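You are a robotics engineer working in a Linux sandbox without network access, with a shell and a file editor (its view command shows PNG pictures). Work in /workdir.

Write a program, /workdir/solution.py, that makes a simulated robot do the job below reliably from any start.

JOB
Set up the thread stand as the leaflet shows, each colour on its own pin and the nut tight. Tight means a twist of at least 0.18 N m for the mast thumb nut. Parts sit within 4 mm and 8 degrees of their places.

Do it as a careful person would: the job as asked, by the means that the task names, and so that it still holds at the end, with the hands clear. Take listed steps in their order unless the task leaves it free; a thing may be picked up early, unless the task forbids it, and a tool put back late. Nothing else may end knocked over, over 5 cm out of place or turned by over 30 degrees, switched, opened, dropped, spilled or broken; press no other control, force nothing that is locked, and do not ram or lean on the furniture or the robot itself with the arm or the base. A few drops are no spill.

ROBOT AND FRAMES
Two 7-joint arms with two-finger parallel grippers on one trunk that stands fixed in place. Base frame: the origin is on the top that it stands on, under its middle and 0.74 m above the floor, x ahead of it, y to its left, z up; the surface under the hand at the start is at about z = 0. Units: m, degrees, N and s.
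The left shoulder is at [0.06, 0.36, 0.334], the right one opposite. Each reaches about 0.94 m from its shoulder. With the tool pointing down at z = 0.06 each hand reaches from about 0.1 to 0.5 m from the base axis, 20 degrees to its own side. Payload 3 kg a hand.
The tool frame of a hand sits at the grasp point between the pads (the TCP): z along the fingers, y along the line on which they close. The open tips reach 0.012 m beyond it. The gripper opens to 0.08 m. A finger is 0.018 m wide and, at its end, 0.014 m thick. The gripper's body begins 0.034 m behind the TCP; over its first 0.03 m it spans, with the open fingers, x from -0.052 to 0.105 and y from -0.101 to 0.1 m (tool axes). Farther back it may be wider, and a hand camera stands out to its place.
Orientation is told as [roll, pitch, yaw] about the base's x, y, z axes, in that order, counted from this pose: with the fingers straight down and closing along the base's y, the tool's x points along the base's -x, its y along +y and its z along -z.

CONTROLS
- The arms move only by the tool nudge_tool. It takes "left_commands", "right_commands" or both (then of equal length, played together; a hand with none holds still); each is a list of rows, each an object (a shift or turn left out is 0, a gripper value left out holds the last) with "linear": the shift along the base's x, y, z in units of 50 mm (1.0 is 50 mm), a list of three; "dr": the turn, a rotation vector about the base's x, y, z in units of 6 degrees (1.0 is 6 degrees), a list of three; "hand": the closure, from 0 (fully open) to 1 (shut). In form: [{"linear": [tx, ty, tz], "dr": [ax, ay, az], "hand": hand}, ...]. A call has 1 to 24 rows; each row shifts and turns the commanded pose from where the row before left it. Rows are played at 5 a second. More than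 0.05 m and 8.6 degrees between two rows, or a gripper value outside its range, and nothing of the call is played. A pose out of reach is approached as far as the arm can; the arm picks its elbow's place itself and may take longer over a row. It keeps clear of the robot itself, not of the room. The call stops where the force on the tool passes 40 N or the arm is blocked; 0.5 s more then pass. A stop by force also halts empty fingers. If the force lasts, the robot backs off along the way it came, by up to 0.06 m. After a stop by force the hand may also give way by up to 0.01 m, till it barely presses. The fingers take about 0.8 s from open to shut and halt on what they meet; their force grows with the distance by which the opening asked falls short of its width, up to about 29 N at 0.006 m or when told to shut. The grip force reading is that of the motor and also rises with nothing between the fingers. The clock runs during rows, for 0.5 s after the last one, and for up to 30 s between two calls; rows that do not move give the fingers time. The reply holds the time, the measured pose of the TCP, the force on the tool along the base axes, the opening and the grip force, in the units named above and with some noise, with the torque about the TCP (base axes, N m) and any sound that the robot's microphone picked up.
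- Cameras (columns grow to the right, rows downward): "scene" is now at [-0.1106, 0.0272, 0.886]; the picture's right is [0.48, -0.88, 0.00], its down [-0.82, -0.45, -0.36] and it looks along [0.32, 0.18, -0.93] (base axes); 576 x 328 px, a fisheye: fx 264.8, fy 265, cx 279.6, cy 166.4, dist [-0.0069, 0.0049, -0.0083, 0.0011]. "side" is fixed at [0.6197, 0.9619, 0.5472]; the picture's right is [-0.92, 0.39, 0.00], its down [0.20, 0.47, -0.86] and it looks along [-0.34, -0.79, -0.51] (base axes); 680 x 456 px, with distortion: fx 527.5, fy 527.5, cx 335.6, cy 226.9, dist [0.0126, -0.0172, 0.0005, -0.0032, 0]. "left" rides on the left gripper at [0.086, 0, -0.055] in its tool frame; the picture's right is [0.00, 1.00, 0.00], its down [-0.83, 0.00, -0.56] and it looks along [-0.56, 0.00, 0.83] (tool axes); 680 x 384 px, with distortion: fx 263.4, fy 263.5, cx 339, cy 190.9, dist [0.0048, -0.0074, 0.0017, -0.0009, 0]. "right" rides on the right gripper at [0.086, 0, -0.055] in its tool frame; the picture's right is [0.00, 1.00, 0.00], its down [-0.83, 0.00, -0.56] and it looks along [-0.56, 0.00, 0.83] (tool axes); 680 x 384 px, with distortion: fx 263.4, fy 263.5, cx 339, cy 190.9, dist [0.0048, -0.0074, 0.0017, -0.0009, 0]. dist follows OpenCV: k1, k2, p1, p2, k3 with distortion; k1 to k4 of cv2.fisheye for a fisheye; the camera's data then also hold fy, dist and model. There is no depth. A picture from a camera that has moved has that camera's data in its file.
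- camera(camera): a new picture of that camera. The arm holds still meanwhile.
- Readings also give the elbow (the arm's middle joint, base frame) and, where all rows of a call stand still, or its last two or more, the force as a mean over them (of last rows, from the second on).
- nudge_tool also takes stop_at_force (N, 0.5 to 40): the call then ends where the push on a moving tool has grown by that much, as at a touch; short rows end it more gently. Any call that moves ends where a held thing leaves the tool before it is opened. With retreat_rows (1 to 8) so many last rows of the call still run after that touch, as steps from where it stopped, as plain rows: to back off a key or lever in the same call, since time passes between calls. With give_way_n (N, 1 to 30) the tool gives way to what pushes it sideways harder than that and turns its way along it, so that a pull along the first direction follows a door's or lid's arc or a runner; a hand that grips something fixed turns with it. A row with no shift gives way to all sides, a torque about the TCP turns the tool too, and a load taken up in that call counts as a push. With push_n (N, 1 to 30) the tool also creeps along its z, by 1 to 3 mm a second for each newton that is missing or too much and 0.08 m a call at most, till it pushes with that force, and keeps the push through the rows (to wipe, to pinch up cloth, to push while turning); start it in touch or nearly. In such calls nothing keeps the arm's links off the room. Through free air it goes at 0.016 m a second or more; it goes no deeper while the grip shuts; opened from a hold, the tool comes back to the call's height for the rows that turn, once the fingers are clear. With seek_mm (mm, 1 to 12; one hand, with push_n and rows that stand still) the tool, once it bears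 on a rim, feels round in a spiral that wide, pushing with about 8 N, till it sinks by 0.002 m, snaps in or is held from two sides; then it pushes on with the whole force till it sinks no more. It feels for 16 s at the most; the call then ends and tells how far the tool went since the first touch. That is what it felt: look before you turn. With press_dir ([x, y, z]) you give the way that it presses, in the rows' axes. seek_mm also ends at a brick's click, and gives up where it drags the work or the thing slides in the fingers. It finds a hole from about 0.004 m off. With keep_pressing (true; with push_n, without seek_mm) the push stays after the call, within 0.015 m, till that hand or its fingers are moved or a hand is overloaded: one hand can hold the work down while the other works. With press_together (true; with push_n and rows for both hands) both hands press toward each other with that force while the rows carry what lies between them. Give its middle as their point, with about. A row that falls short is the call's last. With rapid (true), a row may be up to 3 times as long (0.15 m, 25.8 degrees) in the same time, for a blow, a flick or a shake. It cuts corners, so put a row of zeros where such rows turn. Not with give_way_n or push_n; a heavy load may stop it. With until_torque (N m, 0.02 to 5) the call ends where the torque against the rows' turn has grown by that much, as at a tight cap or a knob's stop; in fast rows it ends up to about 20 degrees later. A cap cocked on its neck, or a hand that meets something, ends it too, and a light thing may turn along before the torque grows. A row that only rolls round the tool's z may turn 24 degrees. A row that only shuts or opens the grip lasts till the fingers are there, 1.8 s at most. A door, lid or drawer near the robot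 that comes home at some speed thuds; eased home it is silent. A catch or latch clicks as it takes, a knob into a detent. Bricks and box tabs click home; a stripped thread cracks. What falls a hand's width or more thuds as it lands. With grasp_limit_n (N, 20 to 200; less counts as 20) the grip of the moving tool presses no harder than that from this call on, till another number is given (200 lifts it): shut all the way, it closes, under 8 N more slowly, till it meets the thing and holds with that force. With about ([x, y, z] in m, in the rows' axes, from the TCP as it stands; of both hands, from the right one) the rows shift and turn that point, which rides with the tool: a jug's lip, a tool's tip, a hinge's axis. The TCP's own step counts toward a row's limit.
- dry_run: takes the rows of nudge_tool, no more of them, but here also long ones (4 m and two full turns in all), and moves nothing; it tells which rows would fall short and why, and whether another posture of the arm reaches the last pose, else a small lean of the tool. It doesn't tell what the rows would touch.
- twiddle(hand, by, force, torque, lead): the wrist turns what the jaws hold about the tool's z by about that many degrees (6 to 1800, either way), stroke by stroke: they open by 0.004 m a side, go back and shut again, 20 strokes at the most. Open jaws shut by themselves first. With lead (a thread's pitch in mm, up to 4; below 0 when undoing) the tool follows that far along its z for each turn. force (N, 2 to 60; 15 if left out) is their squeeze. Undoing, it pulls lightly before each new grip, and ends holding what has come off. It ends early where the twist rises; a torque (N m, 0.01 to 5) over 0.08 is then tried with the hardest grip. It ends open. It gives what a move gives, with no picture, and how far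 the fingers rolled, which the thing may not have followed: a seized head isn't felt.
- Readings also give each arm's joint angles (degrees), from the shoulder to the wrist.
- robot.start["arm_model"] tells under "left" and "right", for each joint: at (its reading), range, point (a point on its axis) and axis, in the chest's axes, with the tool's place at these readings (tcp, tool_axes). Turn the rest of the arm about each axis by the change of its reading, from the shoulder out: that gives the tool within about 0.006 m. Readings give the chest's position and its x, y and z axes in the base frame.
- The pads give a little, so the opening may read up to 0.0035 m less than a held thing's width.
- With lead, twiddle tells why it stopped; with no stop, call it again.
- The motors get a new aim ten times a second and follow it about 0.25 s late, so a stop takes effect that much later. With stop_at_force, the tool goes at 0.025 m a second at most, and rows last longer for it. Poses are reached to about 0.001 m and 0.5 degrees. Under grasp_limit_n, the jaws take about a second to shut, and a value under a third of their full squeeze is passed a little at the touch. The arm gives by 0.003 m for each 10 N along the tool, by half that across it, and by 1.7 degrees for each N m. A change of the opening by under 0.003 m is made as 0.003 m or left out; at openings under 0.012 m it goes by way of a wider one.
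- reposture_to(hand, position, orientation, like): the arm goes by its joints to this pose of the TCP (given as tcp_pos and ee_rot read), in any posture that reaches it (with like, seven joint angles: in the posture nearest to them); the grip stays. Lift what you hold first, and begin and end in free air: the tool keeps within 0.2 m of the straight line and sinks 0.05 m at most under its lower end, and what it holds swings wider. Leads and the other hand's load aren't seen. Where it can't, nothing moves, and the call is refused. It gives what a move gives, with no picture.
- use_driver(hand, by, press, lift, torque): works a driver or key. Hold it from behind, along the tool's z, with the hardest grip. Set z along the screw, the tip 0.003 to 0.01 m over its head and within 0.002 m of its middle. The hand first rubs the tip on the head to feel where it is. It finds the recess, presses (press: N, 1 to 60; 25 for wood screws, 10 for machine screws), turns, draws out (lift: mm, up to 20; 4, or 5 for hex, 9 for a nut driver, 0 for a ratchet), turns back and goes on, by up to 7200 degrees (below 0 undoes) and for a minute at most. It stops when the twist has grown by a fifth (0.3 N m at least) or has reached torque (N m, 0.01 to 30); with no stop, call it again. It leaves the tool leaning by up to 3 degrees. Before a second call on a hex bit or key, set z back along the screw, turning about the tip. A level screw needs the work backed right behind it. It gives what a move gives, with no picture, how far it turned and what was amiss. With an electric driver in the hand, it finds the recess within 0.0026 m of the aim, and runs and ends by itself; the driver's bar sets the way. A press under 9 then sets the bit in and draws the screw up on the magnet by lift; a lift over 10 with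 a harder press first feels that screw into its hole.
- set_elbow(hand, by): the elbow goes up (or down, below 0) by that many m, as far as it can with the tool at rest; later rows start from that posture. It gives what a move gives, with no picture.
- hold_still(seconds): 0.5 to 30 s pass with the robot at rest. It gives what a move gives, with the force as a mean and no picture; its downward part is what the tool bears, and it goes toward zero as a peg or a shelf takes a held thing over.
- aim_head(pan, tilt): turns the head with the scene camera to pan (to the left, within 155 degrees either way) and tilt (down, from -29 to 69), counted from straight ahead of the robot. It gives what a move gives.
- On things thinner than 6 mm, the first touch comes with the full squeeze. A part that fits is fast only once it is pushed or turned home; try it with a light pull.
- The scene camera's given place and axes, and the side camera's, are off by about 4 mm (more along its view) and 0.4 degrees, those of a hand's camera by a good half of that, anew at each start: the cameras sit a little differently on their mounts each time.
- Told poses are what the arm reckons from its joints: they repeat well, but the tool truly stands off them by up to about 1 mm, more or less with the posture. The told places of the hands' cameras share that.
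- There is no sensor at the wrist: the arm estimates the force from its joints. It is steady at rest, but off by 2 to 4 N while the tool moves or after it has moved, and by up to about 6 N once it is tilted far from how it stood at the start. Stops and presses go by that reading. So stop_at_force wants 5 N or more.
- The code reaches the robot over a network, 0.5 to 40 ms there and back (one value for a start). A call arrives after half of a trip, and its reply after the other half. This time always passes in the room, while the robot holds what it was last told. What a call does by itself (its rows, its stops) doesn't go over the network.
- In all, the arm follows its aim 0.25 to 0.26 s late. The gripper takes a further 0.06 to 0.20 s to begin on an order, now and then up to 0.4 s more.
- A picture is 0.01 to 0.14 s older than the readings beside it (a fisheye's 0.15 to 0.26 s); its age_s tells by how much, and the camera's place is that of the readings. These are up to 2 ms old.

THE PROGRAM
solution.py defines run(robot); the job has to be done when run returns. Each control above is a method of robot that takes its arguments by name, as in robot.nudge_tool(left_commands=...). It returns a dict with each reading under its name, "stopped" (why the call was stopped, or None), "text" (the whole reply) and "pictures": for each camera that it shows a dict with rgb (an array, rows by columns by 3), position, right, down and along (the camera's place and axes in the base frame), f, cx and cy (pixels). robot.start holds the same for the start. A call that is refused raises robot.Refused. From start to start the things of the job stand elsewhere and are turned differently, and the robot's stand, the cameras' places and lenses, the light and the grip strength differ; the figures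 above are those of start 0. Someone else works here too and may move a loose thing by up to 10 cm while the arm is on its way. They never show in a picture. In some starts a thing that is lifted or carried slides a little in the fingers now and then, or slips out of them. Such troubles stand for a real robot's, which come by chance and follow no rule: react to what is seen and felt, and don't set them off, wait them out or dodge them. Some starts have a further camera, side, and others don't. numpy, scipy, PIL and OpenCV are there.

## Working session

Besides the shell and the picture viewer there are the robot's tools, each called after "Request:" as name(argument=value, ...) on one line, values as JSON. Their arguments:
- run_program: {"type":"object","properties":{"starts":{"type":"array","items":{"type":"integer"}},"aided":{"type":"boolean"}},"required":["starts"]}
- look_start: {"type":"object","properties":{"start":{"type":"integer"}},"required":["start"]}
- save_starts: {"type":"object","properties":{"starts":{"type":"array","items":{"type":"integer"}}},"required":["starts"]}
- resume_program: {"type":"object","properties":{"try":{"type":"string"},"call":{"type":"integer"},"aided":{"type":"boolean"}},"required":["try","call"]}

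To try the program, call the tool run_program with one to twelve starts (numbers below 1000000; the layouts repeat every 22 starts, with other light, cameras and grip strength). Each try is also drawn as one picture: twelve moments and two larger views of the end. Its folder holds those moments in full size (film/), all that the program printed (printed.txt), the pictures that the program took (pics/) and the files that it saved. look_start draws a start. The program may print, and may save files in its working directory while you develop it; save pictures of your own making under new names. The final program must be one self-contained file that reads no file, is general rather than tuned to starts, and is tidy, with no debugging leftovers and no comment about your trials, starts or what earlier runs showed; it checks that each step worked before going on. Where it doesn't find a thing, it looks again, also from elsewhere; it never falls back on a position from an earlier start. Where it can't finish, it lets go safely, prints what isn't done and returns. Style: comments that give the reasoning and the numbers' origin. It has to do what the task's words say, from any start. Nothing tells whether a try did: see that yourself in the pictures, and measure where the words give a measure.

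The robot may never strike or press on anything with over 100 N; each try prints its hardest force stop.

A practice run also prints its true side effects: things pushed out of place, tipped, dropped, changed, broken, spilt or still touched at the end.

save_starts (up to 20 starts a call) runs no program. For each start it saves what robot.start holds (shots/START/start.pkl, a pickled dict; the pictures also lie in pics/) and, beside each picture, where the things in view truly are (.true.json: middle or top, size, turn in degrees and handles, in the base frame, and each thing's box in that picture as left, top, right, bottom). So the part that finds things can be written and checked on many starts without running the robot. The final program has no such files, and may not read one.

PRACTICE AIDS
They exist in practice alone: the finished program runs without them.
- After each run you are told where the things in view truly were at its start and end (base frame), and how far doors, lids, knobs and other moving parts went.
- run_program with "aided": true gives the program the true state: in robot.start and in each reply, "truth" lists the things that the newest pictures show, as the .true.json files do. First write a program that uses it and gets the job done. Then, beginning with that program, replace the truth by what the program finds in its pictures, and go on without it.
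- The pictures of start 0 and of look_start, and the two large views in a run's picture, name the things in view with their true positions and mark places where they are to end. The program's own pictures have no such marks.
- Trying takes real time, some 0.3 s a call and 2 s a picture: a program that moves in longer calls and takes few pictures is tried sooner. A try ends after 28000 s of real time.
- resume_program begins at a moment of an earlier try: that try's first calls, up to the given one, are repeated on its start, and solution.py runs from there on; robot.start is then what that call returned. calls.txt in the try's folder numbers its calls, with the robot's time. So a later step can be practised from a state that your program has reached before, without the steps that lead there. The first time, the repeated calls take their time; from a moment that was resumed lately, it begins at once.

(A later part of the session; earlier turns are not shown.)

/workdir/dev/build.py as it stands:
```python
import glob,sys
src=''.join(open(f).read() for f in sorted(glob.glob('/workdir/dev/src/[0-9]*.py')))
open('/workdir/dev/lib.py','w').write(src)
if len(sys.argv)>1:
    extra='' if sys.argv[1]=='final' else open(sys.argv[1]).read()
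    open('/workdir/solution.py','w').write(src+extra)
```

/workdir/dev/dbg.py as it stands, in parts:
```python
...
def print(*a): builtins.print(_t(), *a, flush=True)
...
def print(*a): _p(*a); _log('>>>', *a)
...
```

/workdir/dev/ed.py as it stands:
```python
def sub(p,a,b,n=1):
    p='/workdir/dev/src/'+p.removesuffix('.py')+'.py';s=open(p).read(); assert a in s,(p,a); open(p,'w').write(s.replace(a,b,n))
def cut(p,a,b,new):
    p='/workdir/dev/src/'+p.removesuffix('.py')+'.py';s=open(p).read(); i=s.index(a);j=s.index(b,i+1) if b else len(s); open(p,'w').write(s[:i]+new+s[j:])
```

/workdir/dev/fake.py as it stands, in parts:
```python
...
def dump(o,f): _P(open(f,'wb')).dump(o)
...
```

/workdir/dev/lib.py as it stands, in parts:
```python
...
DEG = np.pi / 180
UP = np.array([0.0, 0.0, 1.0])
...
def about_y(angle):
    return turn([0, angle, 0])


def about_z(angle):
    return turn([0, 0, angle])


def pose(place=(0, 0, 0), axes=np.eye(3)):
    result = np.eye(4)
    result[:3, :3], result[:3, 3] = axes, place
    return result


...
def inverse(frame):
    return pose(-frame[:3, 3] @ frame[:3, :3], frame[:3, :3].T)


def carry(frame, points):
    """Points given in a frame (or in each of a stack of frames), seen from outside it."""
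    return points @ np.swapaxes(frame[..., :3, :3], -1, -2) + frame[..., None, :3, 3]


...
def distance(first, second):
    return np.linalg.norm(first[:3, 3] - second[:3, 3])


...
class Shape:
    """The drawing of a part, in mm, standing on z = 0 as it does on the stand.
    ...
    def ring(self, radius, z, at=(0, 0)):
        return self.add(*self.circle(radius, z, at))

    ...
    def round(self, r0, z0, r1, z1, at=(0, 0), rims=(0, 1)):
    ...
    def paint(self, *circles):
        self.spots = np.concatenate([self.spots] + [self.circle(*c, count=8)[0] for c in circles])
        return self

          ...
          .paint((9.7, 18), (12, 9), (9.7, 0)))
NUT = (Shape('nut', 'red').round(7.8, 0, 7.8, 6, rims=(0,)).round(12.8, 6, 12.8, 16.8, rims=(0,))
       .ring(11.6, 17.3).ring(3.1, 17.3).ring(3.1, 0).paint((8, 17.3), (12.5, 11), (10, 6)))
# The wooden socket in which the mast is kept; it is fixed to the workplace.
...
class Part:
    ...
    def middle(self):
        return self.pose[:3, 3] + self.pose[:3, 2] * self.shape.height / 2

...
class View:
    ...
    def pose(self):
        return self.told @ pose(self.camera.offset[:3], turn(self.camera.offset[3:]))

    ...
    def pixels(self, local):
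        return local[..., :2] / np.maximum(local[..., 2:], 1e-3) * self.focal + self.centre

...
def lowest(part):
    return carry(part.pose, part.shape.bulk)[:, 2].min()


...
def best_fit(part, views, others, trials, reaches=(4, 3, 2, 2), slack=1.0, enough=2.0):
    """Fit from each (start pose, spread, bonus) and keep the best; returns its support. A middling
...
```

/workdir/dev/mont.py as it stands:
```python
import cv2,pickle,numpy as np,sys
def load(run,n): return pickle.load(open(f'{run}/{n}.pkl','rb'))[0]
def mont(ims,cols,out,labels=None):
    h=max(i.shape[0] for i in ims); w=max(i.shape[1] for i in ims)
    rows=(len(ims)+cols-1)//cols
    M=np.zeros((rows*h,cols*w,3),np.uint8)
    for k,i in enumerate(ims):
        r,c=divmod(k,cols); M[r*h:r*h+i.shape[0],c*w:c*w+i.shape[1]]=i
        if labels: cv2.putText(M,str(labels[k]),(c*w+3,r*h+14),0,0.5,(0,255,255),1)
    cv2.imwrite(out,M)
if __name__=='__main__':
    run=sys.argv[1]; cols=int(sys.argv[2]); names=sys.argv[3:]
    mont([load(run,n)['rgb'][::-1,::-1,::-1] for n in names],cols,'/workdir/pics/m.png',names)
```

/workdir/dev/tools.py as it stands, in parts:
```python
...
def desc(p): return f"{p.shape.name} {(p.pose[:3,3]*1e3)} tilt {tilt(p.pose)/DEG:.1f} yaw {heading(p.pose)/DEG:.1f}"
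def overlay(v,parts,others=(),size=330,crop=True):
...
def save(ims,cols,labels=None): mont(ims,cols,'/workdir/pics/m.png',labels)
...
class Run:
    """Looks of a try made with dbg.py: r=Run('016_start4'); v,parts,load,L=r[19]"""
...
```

```bash
cd /workdir/dev; cat src/9b_job.py
```

```text
# ------------------------------------------------------------------- the job

HOVER = 0.012  # a part is aimed from this far over its pin
# Where to try, in units of a seat's play along the tool's x and y. The camera judges x worst.
MISSES = np.array([(0, 0), (1, 0), (-1, 0), (0, 1), (0, -1), (2, 0), (-2, 0)])
DODGES = 0.7 * np.array([(1, 0), (-1, 0), (0, 1), (0, -1), (1, 1), (-1, -1), (1, -1), (-1, 1)])
SHORT = 7 * MM  # a part may stop so far short on its pin: the fingertips reach 4 mm below a guide arm
STARTED = 5 * MM  # the nut is on its thread once it is so far down the stud
LET_FALL = 6 * MM  # the most that a part is let fall onto the table
BRUSH = 4 * MM  # the step by which the room asked for is lessened, where there is no other way
HAND_SPAN = 0.17  # a part further off than this is in no hand's way
GOOD_ENOUGH = 3.3  # the cost of a plan that needs no bettering
SPARE_TRIES = 36  # for each step: one slip may cost a search, a neighbour cleared away and three turnings over
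IN_VAIN = 12  # after so many tries in a row that lift nothing, a part counts as out of reach
TWIST, LEAST_TWIST = 0.3, 0.22  # N m: asked for, and accepted; the job wants 0.18

Plan = namedtuple('Plan', 'cost way hand part width takes seat goals tips')


class Unfinished(Exception):
    """The job can't go on."""


class Job(Watch):
    def __init__(self, robot):
        super().__init__(robot)
        self.tried = Counter()  # a way that has failed gives way to others
        self.origin = None  # where the load was taken from
        self.tight = False

    # ---- choosing what to do

    def effort(self, hand, part, options, cloud, level=0.0):
        """The cost of this hand's best stance for one of the options; infinite if it has none."""
        idle = other_hand(hand)
        planner = Planner(self.world, hand, self.parked.get(idle, self.posture(idle)), part)
        stances = planner.stances(options, cloud, level, enough=1)
        return stances[0][0] if stances else np.inf

    def can_take(self, part, holds):
        takes = [take for _, _, width, tools in holds for take in pick_options(self.world, part, tools, width)]
        return any(self.effort(hand, part, takes, hand_points(0.08)[::5]) < np.inf for hand in HANDS)

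    def best_plan(self, part, holds, seat, goals, tips=(0,), to_beat=np.inf):
        """The cheapest way to take the part in one of the holds and put it at one of the goal poses."""
        best, (drop, level) = None, (seat.drop, goals[0][2, 3] + seat.entry) if seat else (LET_FALL, 0)
        for cost, hold, width, tools in holds:
            if cost + 1 > to_beat:
                break
            takes = pick_options(self.world, part, tools, width)
            puts = takes and place_options(self.world, part, goals, hold, width, drop, tips)
            cloud = np.r_[hand_points(width)[::5], carry(inverse(hold), part.shape.bulk)]
            for hand in HANDS if puts else ():
                way = part.shape, *np.round(part.middle[:2] / 0.04), hand, round(cost, 2), hold[0, 2] > 0, width
                if self.tried[way] > 1 + self.world.brush / BRUSH:  # other means come before a third try
                    continue
                across = ramp(part.middle[1] * (1 if hand == 'right' else -1), 0.05, 0.35)  # into the other arm's half
                total = cost + 1.5 * self.tried[way] + 0.3 * (hand != self.hand) + 3 * across
                if total < to_beat:
                    total += self.effort(hand, part, takes, cloud)
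                if total < to_beat:
                    total += self.effort(hand, part, puts, cloud, level)
                if total < to_beat:
                    best, to_beat = Plan(total, way, hand, part, width, takes, seat, goals, tips), total
        return best

    def poses_on(self, seat):
        return [self.place_of(seat) @ spin for spin in spins(SPINS.get(seat.shape, 36))]

    def direct_plan(self, part, seat, to_beat=np.inf):
        holds = grips(part)
        if seat.shape is NUT:  # it is turned about the tool's own axis
            holds = [grip for grip in holds if grip[1][2, 2] < -0.999]
        return self.best_plan(part, holds, seat, self.poses_on(seat), to_beat=to_beat)

    def pairs(self, seats):
        """Which loose parts may go to which of these seats."""
        parts = self.loose(seats[0].shape)
        if seats[0].shape is not CONE:
            return [(part, seats[0]) for part in parts]
        which, where = linear_sum_assignment([[thread_misfit(part, seat.name) for seat in seats] for part in parts])
        return [(parts[index], seats[other]) for index, other in zip(which, where)]

    def choose(self, seats):
        """The easiest part first: that clears the way for the others. If there is no other way, the
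        hand may brush the bin or the dish, which are light and give way by those few mm; and at the
        bottom of a move, it is left to the controller how near the robot's own parts it may come."""
        pairs, best = self.pairs(seats), None
        for self.world.brush in np.arange(4) * BRUSH:
            for part, seat in pairs:
                best = self.direct_plan(part, seat, best.cost if best else np.inf) or best
                if best and best.cost < GOOD_ENOUGH:
                    break
            for detour, (part, seat) in product((self.staging_plan, self.clearing_plan), pairs):
                best = best or detour(part, seat)
            if best:
                return best
        # The least sure one may lie otherwise than it seemed to: it is sought anew.
        self.world.forget(min((part for part, _ in pairs), key=lambda part: part.score))
        raise Mishap(f'no way is found to take a {seats[0].shape.name}')

    def free_spots(self, part):
        """Places on the mast's board or on the bare table beside it, the roomiest first."""
        base, board = self.known(BASE)[0], self.world.floors[1:]
        spots = np.array([(x, y, 0.0) for x in np.arange(0.2, 0.53, 0.02)
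                          for y in np.arange(self.world.rest.pose[1, 3] - 0.08, base.pose[1, 3] + 0.05, 0.02)])
        off_board = plane_distances(spots, board)[:, 0, [0, 1, 3, 4]].max(axis=1)
        spots[:, 2] = np.where(off_board < 0, BOARD_TOP, 0)
        spots = spots[abs(off_board) > part.shape.radius + 0.01]
        room = plane_distances(spots + UP * 4 * MM, self.world.obstacles(part)).max(axis=2).min(axis=1)
        off_shoulder = cdist(spots[:, :2], [arm.shoulder[:2] for arm in self.world.arms.values()]).min(axis=1)
        cramped = ramp(off_shoulder, 0.34, 0.31)  # there the elbow can't fold enough for a hand that points down
        order = np.argsort(-np.minimum(room, 0.1) + 0.1 * np.hypot(spots[:, 0] - 0.38, spots[:, 1]) + 0.05 * cramped)
        chosen = []
        for spot in spots[order][room[order] > part.shape.radius + 0.015]:
            if all(np.linalg.norm(spot - other) > 0.05 for other in chosen):
                chosen.append(spot)
        return chosen[:6]

    def righting_plan(self, part, spot):
        """Stand the part up at the spot; or, from its head, lay it on its side there. Near the table
        the hand leans through 70 degrees at most, so the part tips over the last 20 by itself."""
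        if upturned(part):
            sides = [shifted(side, spot) for side in resting_poses(part.shape, [FALLEN[part.shape][0] + 20])]
            return self.best_plan(part, grips(part), None, [side @ spin for side in sides[::2] for spin in spins(36)])
        return self.best_plan(part, grips(part), None, standing_poses(spot), TIPS.get(part.shape, (0,)))

    def staging_plan(self, part, seat):
        """A part that no one grip brings to its seat is first put down where one does. If it
        can't be stood up at once, it is laid in the open, facing a way from which it can."""
        def cost_from(frame, planner, aim):
            real, part.pose = part.pose, frame
            onward, part.pose = planner(part, aim), real
            return onward.cost if onward else np.inf

        holds = any_grips(self.world, part)
        if not self.can_take(part, grips(part) + holds):
            return None
        spots = []
        for spot in self.free_spots(part):
            if cost_from(pose(spot), self.direct_plan, seat) < np.inf:
                spots.append(spot)
                plan = self.righting_plan(part, spot)
                if plan:
                    return plan
        for spot in spots if holds else ():
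            goals = lying_poses(self.world, part, spot)
            costs = np.array([cost_from(goal, self.righting_plan, spot) for goal in goals])
            plan = costs.min(initial=np.inf) < np.inf and self.best_plan(part, holds, None, goals[costs < costs.min() + 2])
            if plan:
                return plan
        return None

    def clearing_plan(self, part, seat):
        """If it is loose neighbours that keep the hand from the part, the nearest is moved away."""
        others = [other for shape in (NUT, SPACER, HOLDER, PAD, CONE) for other in self.loose(shape)
                  if other is not part and distance(other.pose, part.pose) < HAND_SPAN]
        everything, self.world.parts = self.world.parts, [known for known in self.world.parts if known not in others]
        would_help = others and (self.direct_plan(part, seat) or self.staging_plan(part, seat))
        self.world.parts = everything
        for other in sorted(others, key=lambda other: distance(other.pose, part.pose)) if would_help else ():
            for spot in self.free_spots(other):
                plan = np.linalg.norm(spot - part.middle) > HAND_SPAN + 0.02 and self.righting_plan(other, spot)
                if plan:
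                    return plan
        return None

    # ---- taking and putting

    def take(self, plan):
        """Look from the station and again from just over the part, so that a part that is being
        moved shows as two pictures that disagree; then grip it and lift it."""
        part, planned = plan.part, plan.part.pose
        top = carry(planned, part.shape.bulk)[:, 2].max()
        self.use(plan.hand)
        self.width = plan.width
        self.release()
        hold = inverse(planned) @ self.approach(plan.takes, level=top)
        views, above = [], self.tool
        for last in (False, True):
            if not views or not inside(carry(self.tool, LENS[None]), self.world.cloths)[0]:
                views.append(self.look())
                self.watch(views[-1])
            others = self.in_view(part)
            if distance(part.pose, planned) < 6 * MM:
                settle(part, views, others, self.world)
            moved = distance(part.pose, planned) > 6 * MM or angle_between(part.pose[:3, 2], planned[:3, 2]) > 6 * DEG
            newest, shown = support(part, views[-1:], others, slack=2)
            if part.score < (FOUND if moved else DOUBTFUL) or (shown > 0.3 and newest < GONE / 2):
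                self.world.forget(part)
                raise Mishap(f'a {part.shape.name} is not where it was')
            tool = part.pose @ hold  # a part that tilts a little more than it seemed to may take the hand too low
            tool = shifted(tool, UP * max(0, 1.5 * MM - room_left(carry(tool[None], self.cloud), self.world.floors)[0]))
            room = room_left(carry(leg(self.tool, tool, 0.015), self.cloud), self.world.obstacles(part)).min()
            if moved or room < 0:
                raise Mishap(f'things have changed round a {part.shape.name}')
            goal = tool if last else between(tool, above, ramp(top + 0.024, tool[2, 3], above[2, 3]))
            if not self.feel_to(goal) and distance(self.tool, goal) > 3 * MM:
                raise Mishap(f'the hand met something on its way down to a {part.shape.name}')
        self.set_gap(0)
        if abs(self.gap - plan.width) > (0.25 if plan.seat else 0.6) * plan.width + 3 * MM:
            self.release()
            raise Mishap(f'the jaws did not get hold of a {part.shape.name}')
        if not plan.seat:  # jaws that come askew turn the part square to them
            self.width = min(self.width, self.gap + 5 * MM)
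        self.grasp = self.hold = centred(part.shape, inverse(part.pose) @ self.tool)
        self.load, self.origin = part, part.pose
        if not self.feel_to(shifted(self.tool, above[:3, 3] - tool[:3, 3]), force=20):
            self.feel_to(tool)
            self.release()
            raise Mishap(f'the {part.shape.name} does not come free')

    def put_down(self, goals, tips):
        part = self.load
        tool = self.approach(place_options(self.world, part, goals, self.hold, self.width, LET_FALL, tips))
        view = self.look()
        view.screens = np.r_[view.screens, part.solids()]
        self.watch(view)
        if room_left(carry(leg(self.tool, tool, 0.015), self.cloud), self.world.obstacles(part)).min() < 0:
            raise Mishap('the spot is no longer free')
        self.feel_to(shifted(tool, UP * 0.015))
        self.feel_to(shifted(tool, -UP * 2 * MM), 2 * MM)
        self.release()
        if tilt(part.pose) < 30 * DEG:  # it falls square onto its foot
            part.pose = levelled(part.pose)
        part.pose = shifted(part.pose, UP * (lowest(Part(part.shape, goals[0])) + SAG - lowest(part)))
        self.feel_to(shifted(self.tool, UP * 0.03))

    def aimed(self, seat, end, height, miss=(0, 0)):
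        """The tool pose that holds the load at a height over its seat; end tells how it is turned."""
        tool = self.carrier(seat).pose @ at_height(end, seat.local[2, 3] + height) @ self.hold
        across = tool[:3, 1] * [1, 1, 0]
        return shifted(tool, seat.play * (miss[0] * np.cross(UP, across) + miss[1] * across))

    def look_from_aside(self, seat):
        """The load hides its pin, so the first picture is taken from a step aside. The mast's top
        is too small to tell its distance by one picture: it is seen from either side."""
        here, solids, views = self.tool, self.world.obstacles(self.load), []
        for steps in [(0.04, 0.02), (-0.04, -0.02)] if seat.carrier is MAST else [(0.03, -0.03, 0.015, -0.015)]:
            asides = [shifted(here, here[:3, 1] * [1, 1, 0] * step) for step in (*steps, 0)]
            room = room_left(carry(np.array(asides), self.cloud), solids)
            self.feel_to(asides[np.minimum(room, 0.01).argmax()])
            views.append(self.look_at_load())
        self.watch(views[-1])
        self.track(seat, views)
        self.feel_to(here)
        return views

    def aim(self, seat, end, asides):
        """Hover over the pin till a picture shows load and pin in line."""
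        for _ in range(4):
            hover = self.aimed(seat, end, seat.entry + HOVER)
            if np.linalg.norm((hover - self.tool)[:2, 3]) > 0.015:
                raise Mishap(f'the seat of the {seat.name} has moved')
            if not self.feel_to(at_height(hover, max(hover[2, 3], self.tool[2, 3]))) or not self.feel_to(hover):
                raise Mishap(f'the {seat.name} met something over its seat')
            self.track(seat, [*asides, self.look_at_load()])
            if distance(self.aimed(seat, end, seat.entry + HOVER), self.tool) < 2 * MM:
                return
        raise Mishap(f'the {seat.name} does not come to rest over its seat')

    def height_over(self, seat):
        return (inverse(self.place_of(seat)) @ self.load.pose)[2, 3]

    def lower(self, seat, height, step, **options):
        """Go along the seat's axis till the load is at this height over it."""
        shift = self.place_of(seat)[:3, 2] * (height - self.height_over(seat))
        self.move(leg(self.tool, shifted(self.tool, shift), step), **options)

    def thread(self, seat, end, miss):
        """Lower the load onto its pin, as far as the hand can follow. False if it has met the rim instead."""
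        self.feel_to(self.aimed(seat, end, seat.entry + 3 * MM, miss))
        self.lower(seat, seat.entry - 5 * MM, 2 * MM, stop_at_force=TOUCH)
        if seat.shape is NUT:
            return self.start_thread(seat)
        least = end[2, 3] - seat.local[2, 3]
        for options in [{'stop_at_force': TOUCH}] + [{'stop_at_force': 12, 'give_way_n': 3}] * 3:  # if it binds, the pin guides the hand
            before = self.height_over(seat)
            if least + SHORT < before < seat.entry - 2 * MM:
                self.lower(seat, least + MM, GENTLE, **options)
            if 'give_way_n' in options and self.height_over(seat) > before - 2 * MM:
                break
        enough = max(least, seat.drop) + SHORT
        for dodge in DODGES if seat.carrier is MAST else ():  # it may have passed the stud and stand on the tenon
            if enough < self.height_over(seat) < seat.entry - 5 * MM:
                self.feel_to(self.aimed(seat, end, self.height_over(seat) + 2 * MM, miss + dodge))
                self.lower(seat, least + MM, GENTLE, stop_at_force=TOUCH)
        return self.height_over(seat) < enough

    def start_thread(self, seat):
        """A light push while it turns centres the nut on the stud's tip and starts the thread."""
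        spare = self.world.arms[self.hand].limits[1, 6] - self.posture(self.hand)[6] - 15 * DEG
        rows = int(np.clip(spare / (12 * DEG), 1, 20))
        self.nudge([{'dr': [0, 0, -2]}] * rows, push_n=5)
        if self.height_over(seat) < seat.entry - STARTED:
            return True
        self.lower(seat, seat.entry + HOVER, 0.01, stop_at_force=TOUCH)
        self.nudge([{'dr': [0, 0, 2]}] * rows)
        return False

    def bring(self, seat):
        """Take the load to its seat and lower it on."""
        part = self.load
        options = place_options(self.world, part, self.poses_on(seat), self.hold, self.width, seat.drop)
        wound_back = (lambda posture: posture[6]) if seat.shape is NUT else None
        tool = self.approach(options, level=self.place_of(seat)[2, 3] + seat.entry, extra_cost=wound_back)
        end = inverse(self.carrier(seat).pose) @ tool @ inverse(self.hold)
        asides = self.look_from_aside(seat)
        for miss in MISSES:
            self.aim(seat, end, asides)
            if self.thread(seat, end, miss):
                return
            print(f'The {seat.name} has met the rim of its seat.')
        self.feel_to(shifted(self.tool, UP * HOVER))
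        raise Mishap(f'the {seat.name} does not go on')

    def put_on(self, seat):
        part = self.load
        try:
            self.bring(seat)
        except Mishap as mishap:
            if self.load or np.linalg.norm((part.pose - self.place_of(seat))[:2, 3]) > 0.008 or seat.shape is NUT:
                raise
            print(f'It may have fallen into place: {mishap}.')
            self.world.parts.append(self.world.lost.pop(part.shape))
        self.release()
        seat.part = part
        if seat.shape is NUT:
            self.tighten(seat)
        self.check(seat)

    def tighten(self, seat):
        """Run the nut down stroke by stroke, with the tool on the stud's axis, up to the twist."""
        place = self.place_of(seat)
        height = (inverse(place) @ seat.part.pose)[2, 3] + GRIPS[NUT][0][0] * MM
        self.feel_to(pose(place[:3, 3] + height * place[:3, 2], self.tool[:3, :3]))
        for _ in range(8):  # a call makes about 2.5 turns, and the stud has 6 left
            stopped = self.call('twiddle', hand=self.hand, by=1800, lead=1.0, torque=TWIST) or ''
            slipping = re.search(r'at about ([0-9.]+) N m', stopped)
            self.tight = 'rose to the torque' in stopped or bool(slipping) and float(slipping[1]) >= LEAST_TWIST
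            if self.tight or 'nothing' in stopped:
                break
        self.set_gap(0.05)

    def check(self, seat):
        """Draw the hand off and see that the part is home; if not, it counts as loose again."""
        part, place = seat.part, self.place_of(seat)
        part.pose = place
        top = place[2, 3] + max(seat.entry, part.shape.height)
        self.feel_to(at_height(self.tool, max(self.tool[2, 3], top + 0.024)), force=12)
        views = [self.look()]
        self.track(seat, views)
        if not self.sits(seat, views):
            views += self.views_round(place[:3, 3], 0.22)
            self.track(seat, views)
            if not self.sits(seat, views):
                seat.part = None
                if seat.shape is NUT and (self.tight or distance(part.pose, place) < seat.entry - STARTED):
                    raise Unfinished('the nut has stuck on its thread')  # a pull at it would draw the mast out
                if part.score < FOUND:
                    self.world.forget(part)
                raise Mishap(f'the {seat.name} is not home')

    # ---- the whole

    def set_aside(self):
        """Put the load down on a free spot, standing if the grip allows it or else as it hangs; or back."""
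        part = self.load
        spots = self.free_spots(part)
        for goals, tips in ([(standing_poses(spot), TIPS.get(part.shape, (0,))) for spot in spots]
                            + [(lying_poses(self.world, part, spot), (0,)) for spot in spots] + [([self.origin], (0,))]):
            try:
                self.put_down(goals, tips)
            except Mishap as mishap:
                print(f'Elsewhere: {mishap}.')
            if not self.load:
                return
        raise Unfinished(f'there is nowhere to put the {part.shape.name}')

    def deliver(self, plan):
        for tries_left in (2, 1, 0):
            try:
                return self.put_on(plan.seat) if plan.seat else self.put_down(plan.goals, plan.tips)
            except Mishap as mishap:
                if not self.load or not tries_left:
                    raise
                print(f'Once more: {mishap}.')
        return None

    def do_step(self, seats):
        last_lift = 0
        for count in range(SPARE_TRIES + len(seats)):
            wanting = [seat for seat in seats if seat.part is None]
            if not wanting or count - last_lift > IN_VAIN:
                break
            try:
                self.world.margins[:] = MARGINS
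                if self.astray:
                    self.hunt_stand()
                shape = wanting[0].shape
                self.hunt(shape, len(wanting) if shape is CONE else 1)  # the colours are told apart by comparing them
                plan = self.choose(wanting)
                self.tried[plan.way] += 1
                self.take(plan)
                last_lift = count
                self.deliver(plan)
            except Mishap as mishap:
                print(f'Once more: {mishap}.')
                if self.load:
                    self.set_aside()
        if any(seat.part is None for seat in seats):
            raise Unfinished('the tries are used up')

    def do(self):
        self.survey()
        for seats in self.steps:
            self.do_step(seats)

    def finish(self):
        """Let go of any load, get both hands clear, and say what isn't done."""
        for action in (self.set_aside, self.park):
            try:
                if self.load or action == self.park:
                    action()
            except (Unfinished, Mishap) as reason:
                print(f'At the end: {reason}.')
        left = [seat.name for seat in self.seats if seat.part is None] + ['tightening the nut'] * (not self.tight)
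        print(f'Not done: {", ".join(left)}.' if left else 'The thread stand is set up, and its nut is tight.')


def run(robot):
    job = Job(robot)
    try:
        job.do()
    except (Unfinished, Mishap) as reason:
        print(f'Stopping: {reason}.')
    job.finish()
```

```bash
cd /workdir/dev; cat src/7_grips.py; ls ../runs | tail -20
```

```text
# ----------------------------------------------------------- grips and seats

# Where the fingers take a part: (height of the TCP on its axis, width there, cost), in mm.
# Deep grips come first, since they leave room for a part to slide.
GRIPS = {PAD: [(14, 58, 0)], HOLDER: [(37, 36, 0), (46, 34, 1.5), (52, 33, 3)],
         CONE: [(92, 49, 0), (117, 29, 1), (70, 54, 1.5)], MAST: [(191, 10, 0), (150, 14, 1)],
         ARM: [(8, 20, 0), (12, 20, 3.5)], SPACER: [(14.5, 24, 0)], NUT: [(15.5, 25, 0)]}
LYING_GRIPS = {HOLDER: [(28, 38, 0)], MAST: [(160, 14, 0), (135, 14, 1)], SPACER: [(9, 24, 0)], NUT: [(11.5, 25, 0)]}
UPTURNED_GRIPS = {HOLDER: [(14, 39, 0)], CONE: [(20, 60, 0)], NUT: [(0.5, 25, 0)]}
SPINS = {MAST: 4, ARM: 2}  # a square part is taken across its flats; a round one from any side
LEANS = (0, 10, -10, 20, -20, 26, -26, 32, -32, 45, -45, 60, -60, 75, -75, 90, -90, 110, -110, 135, -135)
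TIPS = {shape: (0, 10, -10, 20, -20) for shape in (HOLDER, SPACER, NUT)}  # these topple only beyond 38 degrees


class Seat:
    """Where a part belongs, in the frame of what carries it (mm).

    entry is the height over the seat at which the part meets its pin or hole, and drop
    how far it may slide by itself if the hand can't follow. play is the miss that still enters.
    """

    def __init__(self, name, shape, carrier, place, entry, drop, play, degrees=0):
        self.name, self.shape, self.carrier, self.part = name, shape, carrier, None
        self.local = pose(np.array(place) * MM, about_z(degrees * DEG))
        self.entry, self.drop, self.play = np.array([entry, drop, play]) * MM


def leaflet():
    """The seats in the leaflet's steps. Seen from the FRONT label, the cones are black and white
    in front and green and khaki behind; the lower arm serves black and khaki."""
    pins = {'black': (-1, 1), 'white': (-1, -1), 'green': (1, 1), 'khaki': (1, -1)}
    pins = {colour: np.array(side) * PIN_PITCH for colour, side in pins.items()}
    on_pad = PLATE_TOP + 10
    return [
        [Seat(f'pad for {colour}', PAD, BASE, [*pin, PLATE_TOP], PIN_TOP - PLATE_TOP, 48, 2.5)
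         for colour, pin in pins.items()],
        [Seat(f'holder for {colour}', HOLDER, BASE, [*pin, on_pad], PIN_TOP - on_pad, 12, 1.8)
         for colour, pin in pins.items()],
        [Seat('mast', MAST, BASE, [0, 0, PLATE_TOP], 46 - PLATE_TOP, 0, 2.5, degrees=45)],
        [Seat(f'{colour} cone', CONE, BASE, [*pin, on_pad], PIN_TOP - on_pad, 0, 5) for colour, pin in pins.items()],
        [Seat('lower guide arm', ARM, MAST, [0, 0, 176], 44, 12, 2.5, degrees=90)],
        [Seat('spacer', SPACER, MAST, [0, 0, 182], 38, 6, 2.5)],
        [Seat('upper guide arm', ARM, MAST, [0, 0, 200], 20, 0, 2.5)],
        [Seat('nut', NUT, MAST, [0, 0, 206], 14, 0, 1.4)]]


def spins(count):
    return [pose(axes=about_z(2 * np.pi * index / count)) for index in range(count)]


def upturned(part):
    return part.shape in UPTURNED_GRIPS and tilt(part.pose) > 150 * DEG


def grips(part):
    """For each grip: its cost, the tool's pose in the part's frame, the part's width there,
    and the tool poses that take the part so."""
    upright = tilt(part.pose) < 40 * DEG
    table = (GRIPS if upright else UPTURNED_GRIPS if upturned(part) else LYING_GRIPS).get(part.shape, GRIPS[part.shape])
    blind = part.shape is ARM  # a camera that leans down to a guide arm sees nothing beyond it
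    holds = [(cost + abs(abs(lean) - (0 if upright else 45)) / 15 + 1.5 * (blind and lean < 0),
              pose(UP * height * MM, about_y(lean * DEG) @ TOOL_DOWN), width * MM)
             for height, width, cost in table for lean in LEANS if abs(lean) <= 60 or not upright]
    if part.shape is PAD and upright:  # a grip 4 mm short of the middle spares some reach; much more would squeeze the pad out
        holds += [(cost + 3, shifted(hold, [-np.sign(hold[0, 2]) * 4 * MM, 0, 0]), width)
                  for cost, hold, width in holds if 0.4 < abs(hold[0, 2]) < 0.8]
    return [(cost, hold, width, [part.pose @ spin @ hold for spin in spins(SPINS.get(part.shape, 36))])
            for cost, hold, width in sorted(holds, key=lambda grip: grip[0])]


def any_grips(world, part):
    """The same for a part that is only to be moved, however it lies: by its sides or by its ends,
    askew, away from its middle, and with one end of the palm raised. Of these many, a sample of
    the plainer ones that leave the hand room is returned."""
    long_way = np.eye(3)[0 if part.shape is ARM else 2]
    axis, reach = part.pose[:3, :3] @ long_way, np.ptp(part.shape.bulk @ long_way) / 2 - 0.012
    offsets = np.linspace(-reach, reach, 7 if reach > 0.03 else 3) if reach > 0.01 else [0]
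    quarters = range(0, 360, 180 if reach > 0.02 else 90)  # the jaws span only a short part from end to end
    lean, roll, askew, quarter, back, offset = np.array(list(product(
        LEANS[:11], (0, 14, -14, 26, -26), (0, 12, -12, 24, -24), quarters, (0, 5 * MM, 9 * MM), offsets))).T
    yaw = np.arctan2(axis[1], axis[0]) + (quarter + askew) * DEG
    tools = np.tile(np.eye(4), (len(yaw), 1, 1))
    tools[:, :3, :3] = Rotation.from_euler('ZXY', np.c_[yaw, roll * DEG, lean * DEG]).as_matrix() @ TOOL_DOWN
    tools[:, :3, 3] = part.middle + offset[:, None] * axis - back[:, None] * tools[:, :3, 2]
    costs = abs(lean) / 15 + abs(roll) / 14 + abs(askew) / 10 + back / (5 * MM) + abs(offset) / 0.03
    costs[(quarter % 180 > 0) & (offset != 0)] = np.inf
    order = np.argsort(costs + 2 * np.random.default_rng().random(len(costs)))[:np.isfinite(costs).sum()]
    holds, solids, outline = [], world.obstacles(part), hand_points(0.04)[::9]
    for batch in np.array_split(order, len(order) // 200 + 1):
        for index in batch[room_left(carry(tools[batch], outline), np.r_[solids, world.floors]) > -6 * MM]:
            hold = inverse(part.pose) @ tools[index]
            bulk = carry(inverse(hold), part.shape.bulk)
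            width = np.ptp(bulk[abs(bulk[:, 0]) < abs(bulk[:, 0]).min() + 0.02, 1])
            if width < 0.066 and pick_options(world, part, [tools[index]], width):
                holds.append((costs[index], hold, width, [tools[index]]))
        if len(holds) > 150:
            break
    return sorted(holds, key=lambda grip: grip[0])


def centred(shape, hold):
    """The hold after the jaws have shut: they draw the part to their middle."""
    if abs(hold[2, 1]) > 0.5:  # held by its ends
        return shifted(hold, UP * (shape.height / 2 - hold[2, 3]))
    return shifted(hold, -hold[:3, 1] * (hold[:2, 1] @ hold[:2, 3]))


def standing_poses(spot):
    return [pose(spot) @ spin for spin in spins(12)]


def lying_poses(world, part, spot):
    """The part at the spot as it lies now, facing any way in which it has room."""
    lying = shifted(part.pose, -np.r_[part.middle[:2], lowest(part)])
    frames = np.array(standing_poses(spot)) @ lying
    return frames[room_left(carry(frames, part.shape.bulk), world.obstacles(part)) > 0.01]


def opening(width):
    return min(0.08, width + 0.011)


def usable(tool):
    """The fingers point downward, and close about level."""
    return tool[2, 2] < -np.cos(70 * DEG) and abs(tool[2, 1]) < np.sin(28 * DEG)


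def hand_options(world, tools, gap, solids, rise_by=0.0, floor=0.0, most_lift=6 * MM, aslant=False):
    """Those tool poses that leave the hand room, down to them from straight above or, if that is
    allowed, along the fingers. A pose is raised as far as the table asks, and by up to rise_by
    for other things."""
    cloud, options = hand_points(gap), []
    for tool in filter(usable, tools):
        points = carry(tool, cloud)
        lift = max(0, 2 * MM - min(room_left(points[None], world.floors)[0], points[:, 2].min() - floor))
        if lift > most_lift + rise_by:
            continue
        cost, rise = np.inf, 0
        for extra in np.arange(lift, max(lift, rise_by) + MM / 2, 2 * MM):
            if extra / (30 * MM) > cost:
                break
            room = room_left((points + UP * extra)[None], solids)[0]
            if room > SNUG:
                cost, rise = min((cost, rise), (3 * ramp(room, 7 * MM, SNUG) + extra / (30 * MM), extra))
        cost += 2.5 * inside(points[::8], world.cloths).any()
        shares = (0, 0.4, 1) if aslant and tool[2, 2] > -np.cos(8 * DEG) else (0,)
        for share in shares if cost < np.inf else ():
            slant = UP + share * (tool[:3, 2] / tool[2, 2] - UP)
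            room = room_left(points + UP * rise + np.array([0.015, 0.04, 0.08])[:, None, None] * slant, solids).min()
            if room > SNUG:
                options.append(Option(cost + share + 2 * ramp(room, 12 * MM, SNUG) + lift / (3 * MM),
                                      shifted(tool, UP * rise), slant))
    return options


def pick_options(world, part, tools, width):
    on_slats = part.shape is ARM and lowest(part) > SLAT_TOP - 3 * MM
    lying_mast = part.shape is MAST and tilt(part.pose) > 40 * DEG  # the fingertips' corners will do for it
    return hand_options(world, tools, opening(width), world.obstacles(), floor=max(0, lowest(part) - 7 * MM * on_slats),
                        most_lift=(12 if lying_mast else 6) * MM, aslant=part.shape is not MAST or lying_mast)


def place_options(world, part, goals, hold, width, drop, tips=(0,)):
    """Tool poses that put the part, held so, at one of the goal poses; or tipped by one of some
    angles, from which it falls square by itself."""
    options, solids = [], world.obstacles(part)
    for tip in tips:
        tipped = pose(axes=turn(hold[:3, 1] * tip * DEG))
        tipped = shifted(tipped, -UP * carry(tipped, part.shape.bulk)[:, 2].min() * (tip != 0))
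        found = hand_options(world, [goal @ tipped @ hold for goal in goals], opening(width), solids, rise_by=drop)
        options += [option._replace(cost=option.cost + abs(tip) / 8) for option in found]
    return options


043_start230
043_start231
044_start232
044_start233
044_start234
044_start235
044_start236
044_start237
044_start238
044_start239
044_start240
044_start241
045_start232
046_start235
047_start240
048_start232
049_start22
049_start26
049_start37
049_start42
```

```bash
cd /workdir/dev; export OMP_NUM_THREADS=1 PYTHONPATH=$PYTHONPATH:.; cat > nutdata.py <<'EOF'
from tools import *
LAB={22:{'up':[29,30,31,32],'side':[37,38,39,40,43,44,45,46,51,52]},
     26:{'up':[29,30,31,32],'head':[45,55,56,57,58],'side':[39,40]},
     37:{'up':[29,30],'head':[48,49,50,51,52,53],'side':[42,43]},
     42:{'up':[29,30,31,32],'side':[39,40,42,43,44,45,46,47,48,49,50,51]}}
def data():
    out=[]
    for s,d in LAB.items():
        r=Run(f'049_start{s}')
        for lab,ns in d.items():
            for n in ns:
                v,parts,load,l=r[n]
                nut=[p for p in parts if p.shape is NUT]
                out.append((s,n,lab,v,parts,nut[0] if nut else None,load))
    return out
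EOF
python3 - <<'EOF'
from nutdata import *
D=data()
for s,n,lab,v,parts,nut,load in D:
    print(s,n,lab,desc(nut) if nut else None,'load' if load else '', 'dist %.0f'%(1e3*distance(v.pose,nut.pose)) if nut else '')
EOF
```

```text
22 29 up nut [ 303.5 -222.3    8.8] tilt 0.0 yaw 0.0  dist 255
22 30 up nut [ 303.5 -222.3    8.8] tilt 0.0 yaw 0.0  dist 141
22 31 up nut [ 303.5 -222.3    8.8] tilt 0.0 yaw 0.0  dist 194
22 32 up nut [ 303.5 -222.3    8.8] tilt 0.0 yaw 0.0  dist 114
22 37 side None  
22 38 side None  
22 39 side nut [ 381.5 -167.9   20.8] tilt 90.0 yaw -63.6  dist 214
22 40 side nut [ 381.2 -169.3   22.8] tilt 89.2 yaw 145.9  dist 120
22 43 side None  
22 44 side None  
22 45 side nut [ 387.9 -152.6   20.8] tilt 89.9 yaw -126.9  dist 211
22 46 side nut [ 387.7 -153.3   21.3] tilt 86.5 yaw -134.2  dist 114
22 51 side nut [ 374.  -158.    20.7] tilt 88.7 yaw -45.0  dist 213
22 52 side nut [ 374.8 -159.7   22.6] tilt 85.4 yaw -43.3  dist 119
26 29 up nut [ 242.2 -118.9    8. ] tilt 0.0 yaw 0.0  dist 257
26 30 up nut [ 242.2 -118.9    8. ] tilt 0.0 yaw 0.0  dist 144
26 31 up nut [ 242.2 -118.9    8. ] tilt 0.0 yaw 0.0  dist 196
26 32 up nut [ 242.2 -118.9    8. ] tilt 0.0 yaw 0.0  dist 116
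26 45 head nut [250.3  76.2   0. ] tilt 0.0 yaw 0.0  dist 233
26 55 head nut [242.1 153.8   0.8] tilt 0.0 yaw 0.0  dist 265
26 56 head nut [242.1 153.8   0.8] tilt 0.0 yaw 0.0  dist 144
26 57 head nut [242.1 153.8   0.8] tilt 0.0 yaw 0.0  dist 202
26 58 head nut [242.1 153.8   0.8] tilt 0.0 yaw 0.0  dist 116
26 39 side nut [264.1  77.6  12.7] tilt 88.8 yaw 145.6  dist 193
26 40 side nut [264.1  76.3  11.2] tilt 92.2 yaw -35.4  dist 109
37 29 up nut [ 312.2 -189.     8.6] tilt 0.0 yaw 0.0  dist 258
37 30 up nut [ 312.2 -189.     8.6] tilt 0.0 yaw 0.0  dist 145
37 48 head nut [236.2 -10.1   8.3] tilt 0.0 yaw 0.0  dist 224
37 49 head nut [236.2 -10.1   8.3] tilt 0.0 yaw 0.0  dist 129
37 50 head nut [236.2 -10.1   8.3] tilt 0.0 yaw 0.0  dist 256
37 51 head nut [236.2 -10.1   8.3] tilt 0.0 yaw 0.0  dist 143
37 52 head nut [236.2 -10.1   8.3] tilt 0.0 yaw 0.0  dist 195
37 53 head nut [236.2 -10.1   8.3] tilt 0.0 yaw 0.0  dist 114
37 42 side nut [291.8 -20.5  21. ] tilt 90.7 yaw 19.0  dist 187
37 43 side nut [292.2 -20.1  20.5] tilt 92.9 yaw 20.2  dist 108
42 29 up nut [ 280.8 -224.9    8.4] tilt 0.0 yaw 0.0  dist 254
42 30 up nut [ 280.8 -224.9    8.4] tilt 0.0 yaw 0.0  dist 141
42 31 up nut [ 280.8 -224.9    8.4] tilt 0.0 yaw 0.0  dist 193
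42 32 up nut [ 280.8 -224.9    8.4] tilt 0.0 yaw 0.0  dist 112
42 39 side nut [301.   -0.9  21.1] tilt 90.9 yaw 60.3  dist 211
42 40 side nut [301.8  -0.6  19.6] tilt 91.0 yaw 60.0  dist 126
42 42 side None  
42 43 side None  
42 44 side None  
42 45 side nut [292.2  -9.8  20.7] tilt 88.8 yaw 30.5  dist 186
42 46 side nut [294.1  -9.8  21.5] tilt 82.3 yaw 31.4  dist 177
42 47 side nut [293.6 -10.2  21.9] tilt 81.9 yaw 31.6  dist 102
42 48 side nut [293.9  -9.8  21.9] tilt 90.1 yaw 176.9  dist 186
42 49 side nut [293.7 -10.4  22.5] tilt 82.4 yaw 31.7  dist 176
42 50 side nut [293.8  -9.7  21.7] tilt 81.4 yaw 31.5  dist 104
42 51 side nut [294.1  -9.3  21.5] tilt 89.7 yaw 57.7  dist 187
```

```bash
cd /workdir/dev; export OMP_NUM_THREADS=1 PYTHONPATH=$PYTHONPATH:.; python3 - <<'EOF'
from nutdata import *
D=data()
ims=[];labs=[]
for s,n,lab,v,parts,nut,load in D:
    if nut is None or distance(v.pose,nut.pose)>.135: continue
    c=v.pixels(carry(inverse(v.pose),nut.middle[None]))[0]
    sc=260/(0.042/distance(v.pose,nut.pose)*263)
    A=np.array([[-sc,0,130+sc*c[0]],[0,-sc,130+sc*c[1]]])
    im=cv2.warpAffine(np.clip(v.image*1.3,0,255).astype(np.uint8)[...,::-1].copy(),A,(260,260),flags=cv2.INTER_CUBIC)
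    ims.append(im);labs.append(f'{s}:{n} {lab}')
save(ims,6,labs)
EOF
```

```text
(no output)
```

View /workdir/pics/m.png

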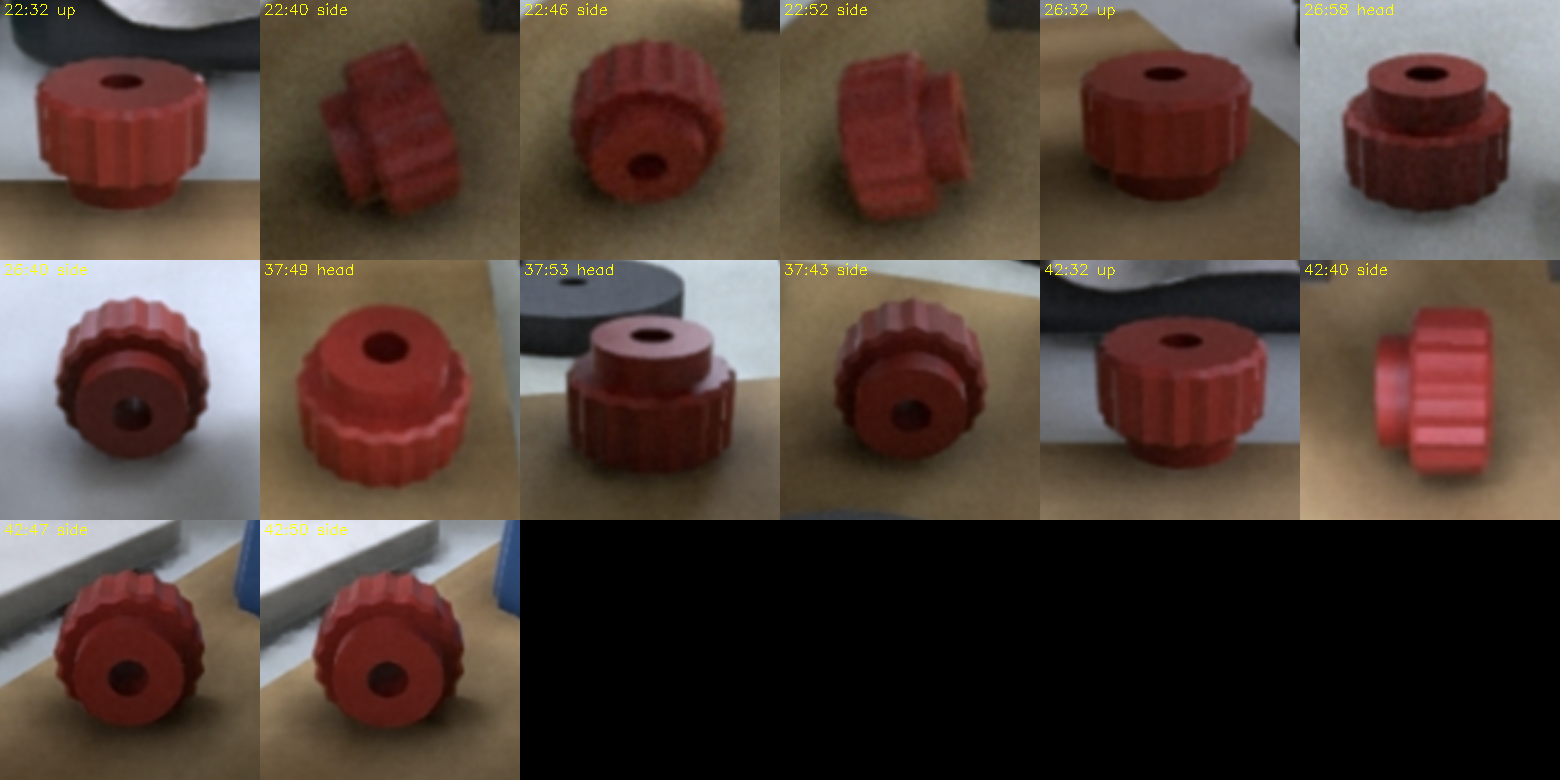

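```bash
cd /workdir/dev; export OMP_NUM_THREADS=1 PYTHONPATH=$PYTHONPATH:.; cat > /tmp/nutfit.py <<'EOF'
from nutdata import *
D=data(); by={(s,n):(lab,v,parts,nut) for s,n,lab,v,parts,nut,load in D}
# groups of views of one pose
G=[(22,[29,30,31,32],'up'),(26,[29,30,31,32],'up'),(37,[29,30],'up'),(42,[29,30,31,32],'up'),
   (26,[55,56,57,58],'head'),(37,[48,49,50,51,52,53],'head'),
   (22,[39,40],'side'),(22,[45,46],'side'),(22,[51,52],'side'),(26,[39,40],'side'),(37,[42,43],'side'),(42,[39,40],'side'),(42,[45,46,47,48,49,50,51],'side')]
def make(rc,hc,rk,hk,rt,ht,rh):
    return (Shape('nut','red').round(rc,0,rc,hc,rims=(0,)).round(rk,hc,rk,hk,rims=(0,)).ring(rt,ht).ring(rh,ht).ring(rh,0).paint((8,ht),(rk-.3,11),((rc+rk)/2,hc)))
p0=np.array([9,6,12.8,17.3,12,17.8,3.1])
sh=make(*p0)
poses=[]
for s,ns,lab in G:
    vs=[by[s,n][1] for n in ns]; nut=by[s,ns[0]][3]; mid=nut.middle
    if lab=='up': starts=[nut.pose]
    elif lab=='head': starts=[pose(nut.pose[:3,3]+UP*.018,about_y(np.pi))]
    else:
        starts=[]
        for yaw in range(0,360,15):
            ax=about_z(yaw*DEG)@about_y(np.pi/2); starts.append(pose(mid-ax[:,2]*.009,ax))
    part=Part(sh,None)
    sc=best_fit(part,vs,[],[(st,[.02,.02,.002,1*DEG,1*DEG,10*DEG],0) for st in starts],(6,4,3,2,2))
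    print(s,ns[0],lab,desc(part),'%.2f'%sc[0]); poses.append(part.pose)
def total(p,verbose=False):
    sh=make(*p); out=[]
    for (s,ns,lab),fr in zip(G,poses):
        vs=[by[s,n][1] for n in ns]; part=Part(sh,None)
        out.append(best_fit(part,vs,[],[(fr,[.02,.02,.002,.5*DEG,.5*DEG,10*DEG],0)],(3,2,2),slack=.8)[0])
        if verbose: print(s,ns[0],lab,desc(part),'%.2f low %.1f'%(out[-1],lowest(part)*1e3))
    return np.mean(out)
p=p0.copy(); best=total(p); print('start',best,'old',total([7.8,6,12.8,16.8,11.6,17.3,3.1]))
for step in (.4,.2,.1):
    imp=True
    while imp:
        imp=False
        for k in range(7):
            for d in (step,-step):
                q=p.copy(); q[k]+=d
                if q[3]>q[5]: continue
                t=total(q)
                if t>best+1e-3: best,p,imp=t,q,True
    print(step,np.round(p,2).tolist(),best,flush=True)
total(p,True)
pickle.dump((G,poses),open('/tmp/nutposes.pkl','wb'))
EOF
time python3 /tmp/nutfit.py
```

```text
Traceback (most recent call last):
  File "/tmp/nutfit.py", line 1, in <module>
    from nutdata import *
  File "/tmp/nutdata.py", line 5, in <module>
    np.set_printoptions(precision=1, suppress=True, linewidth=200)
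    ^^
NameError: name 'np' is not defined

real	0m0.035s
user	0m0.035s
sys	0m0.000s
```

```bash
cd /workdir/dev; export OMP_NUM_THREADS=1 PYTHONPATH=$PYTHONPATH:.; mv /tmp/nutfit.py .; time python3 nutfit.py
```

```text
22 29 up nut [ 304.3 -222.     7.6] tilt 1.2 yaw -0.1 0.69
26 29 up nut [ 242.8 -119.9    7.7] tilt 0.8 yaw -0.1 0.76
37 29 up nut [ 310.8 -189.8    5. ] tilt 3.8 yaw -1.2 0.76
42 29 up nut [ 279.  -224.6    7.4] tilt 0.7 yaw 0.2 0.70
26 55 head nut [241.7 153.4  18.6] tilt 179.7 yaw 179.9 0.90
37 48 head nut [237.   -9.6  25.8] tilt 179.4 yaw 180.0 0.82
22 39 side nut [ 380.8 -172.3   17.2] tilt 91.8 yaw -32.0 0.60
22 45 side nut [ 388.6 -153.4   22.3] tilt 90.2 yaw 44.3 0.48
22 51 side nut [ 373.9 -160.6   20.3] tilt 85.9 yaw -40.2 0.59
26 39 side nut [264.6  76.3  11.8] tilt 90.2 yaw -37.8 0.80
37 42 side nut [292.6 -20.3  20.9] tilt 90.2 yaw 15.0 0.76
42 39 side nut [302.   -0.4  19.5] tilt 91.9 yaw 50.3 0.63
42 45 side nut [294.   -9.6  21.6] tilt 90.1 yaw -150.3 0.71
start 0.6429539599665196 old 0.5853824627644346
0.4 [9.0, 6.4, 12.8, 17.7, 11.6, 17.8, 3.1] 0.6563801868780489
0.2 [9.0, 6.4, 12.6, 17.5, 11.8, 17.8, 3.1] 0.6667520738412631
0.1 [9.0, 6.4, 12.6, 17.5, 11.9, 17.8, 3.2] 0.6725205481292533
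22 29 up nut [ 304.2 -222.1    7.4] tilt 1.1 yaw 3.3 0.65 low 7.2
26 29 up nut [ 242.9 -119.9    7.5] tilt 0.7 yaw -0.4 0.77 low 7.4
37 29 up nut [ 310.6 -189.3    2.5] tilt 4.6 yaw -1.9 0.64 low 1.7
42 29 up nut [ 279.  -224.6    7.2] tilt 0.5 yaw 0.0 0.69 low 7.2
26 55 head nut [241.7 153.4  18.6] tilt 179.8 yaw 179.4 0.85 low 1.1
37 48 head nut [237.   -9.6  25.9] tilt 179.8 yaw -179.6 0.76 low 8.3
22 39 side nut [ 379.4 -174.4   14.8] tilt 91.8 yaw -32.4 0.60 low 1.7
22 45 side nut [ 388.9 -153.    22.8] tilt 90.2 yaw 44.7 0.41 low 10.1
22 51 side nut [ 374.  -160.5   20.5] tilt 85.3 yaw -40.2 0.56 low 8.4
26 39 side nut [264.6  76.3  11.8] tilt 90.1 yaw -39.1 0.78 low -0.8
37 42 side nut [292.5 -20.3  20.8] tilt 90.1 yaw 5.4 0.75 low 8.2
42 39 side nut [301.9  -0.3  19.6] tilt 91.9 yaw 50.1 0.61 low 6.4
42 45 side nut [294.1  -9.6  21.5] tilt 90.5 yaw -149.1 0.66 low 8.8
real	0m13.110s
user	0m13.093s
sys	0m0.176s
```

```bash
cd /workdir/dev; export OMP_NUM_THREADS=1 PYTHONPATH=$PYTHONPATH:.; python3 - <<'EOF'
from ed import *
sub('2_shapes','''NUT = (Shape('nut', 'red').round(7.8, 0, 7.8, 6, rims=(0,)).round(12.8, 6, 12.8, 16.8, rims=(0,))
       .ring(11.6, 17.3).ring(3.1, 17.3).ring(3.1, 0).paint((8, 17.3), (12.5, 11), (10, 6)))''',
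'''NUT = (Shape('nut', 'red').round(9, 0, 9, 6.3, rims=(0,)).round(12.7, 6.3, 12.7, 17.4, rims=(0,))
       .ring(11.9, 17.8).ring(3.1, 17.8).ring(3.1, 0).paint((8, 17.8), (12.5, 11), (6.5, 0)))''')
EOF
python3 build.py; python3 - <<'EOF'
from nutdata import *
D=data(); by={(s,n):(lab,v,parts,nut) for s,n,lab,v,parts,nut,load in D}
G,poses=pickle.load(open('/tmp/nutposes.pkl','rb'))
ims=[];labs=[]
for (s,ns,lab),fr in zip(G,poses):
    n=min(ns,key=lambda n:distance(by[s,n][1].pose,fr))
    ims.append(overlay(by[s,n][1],[Part(NUT,fr)],size=300));labs.append(f'{s}:{n}')
save(ims,5,labs)
EOF
```

```text
(no output)
```

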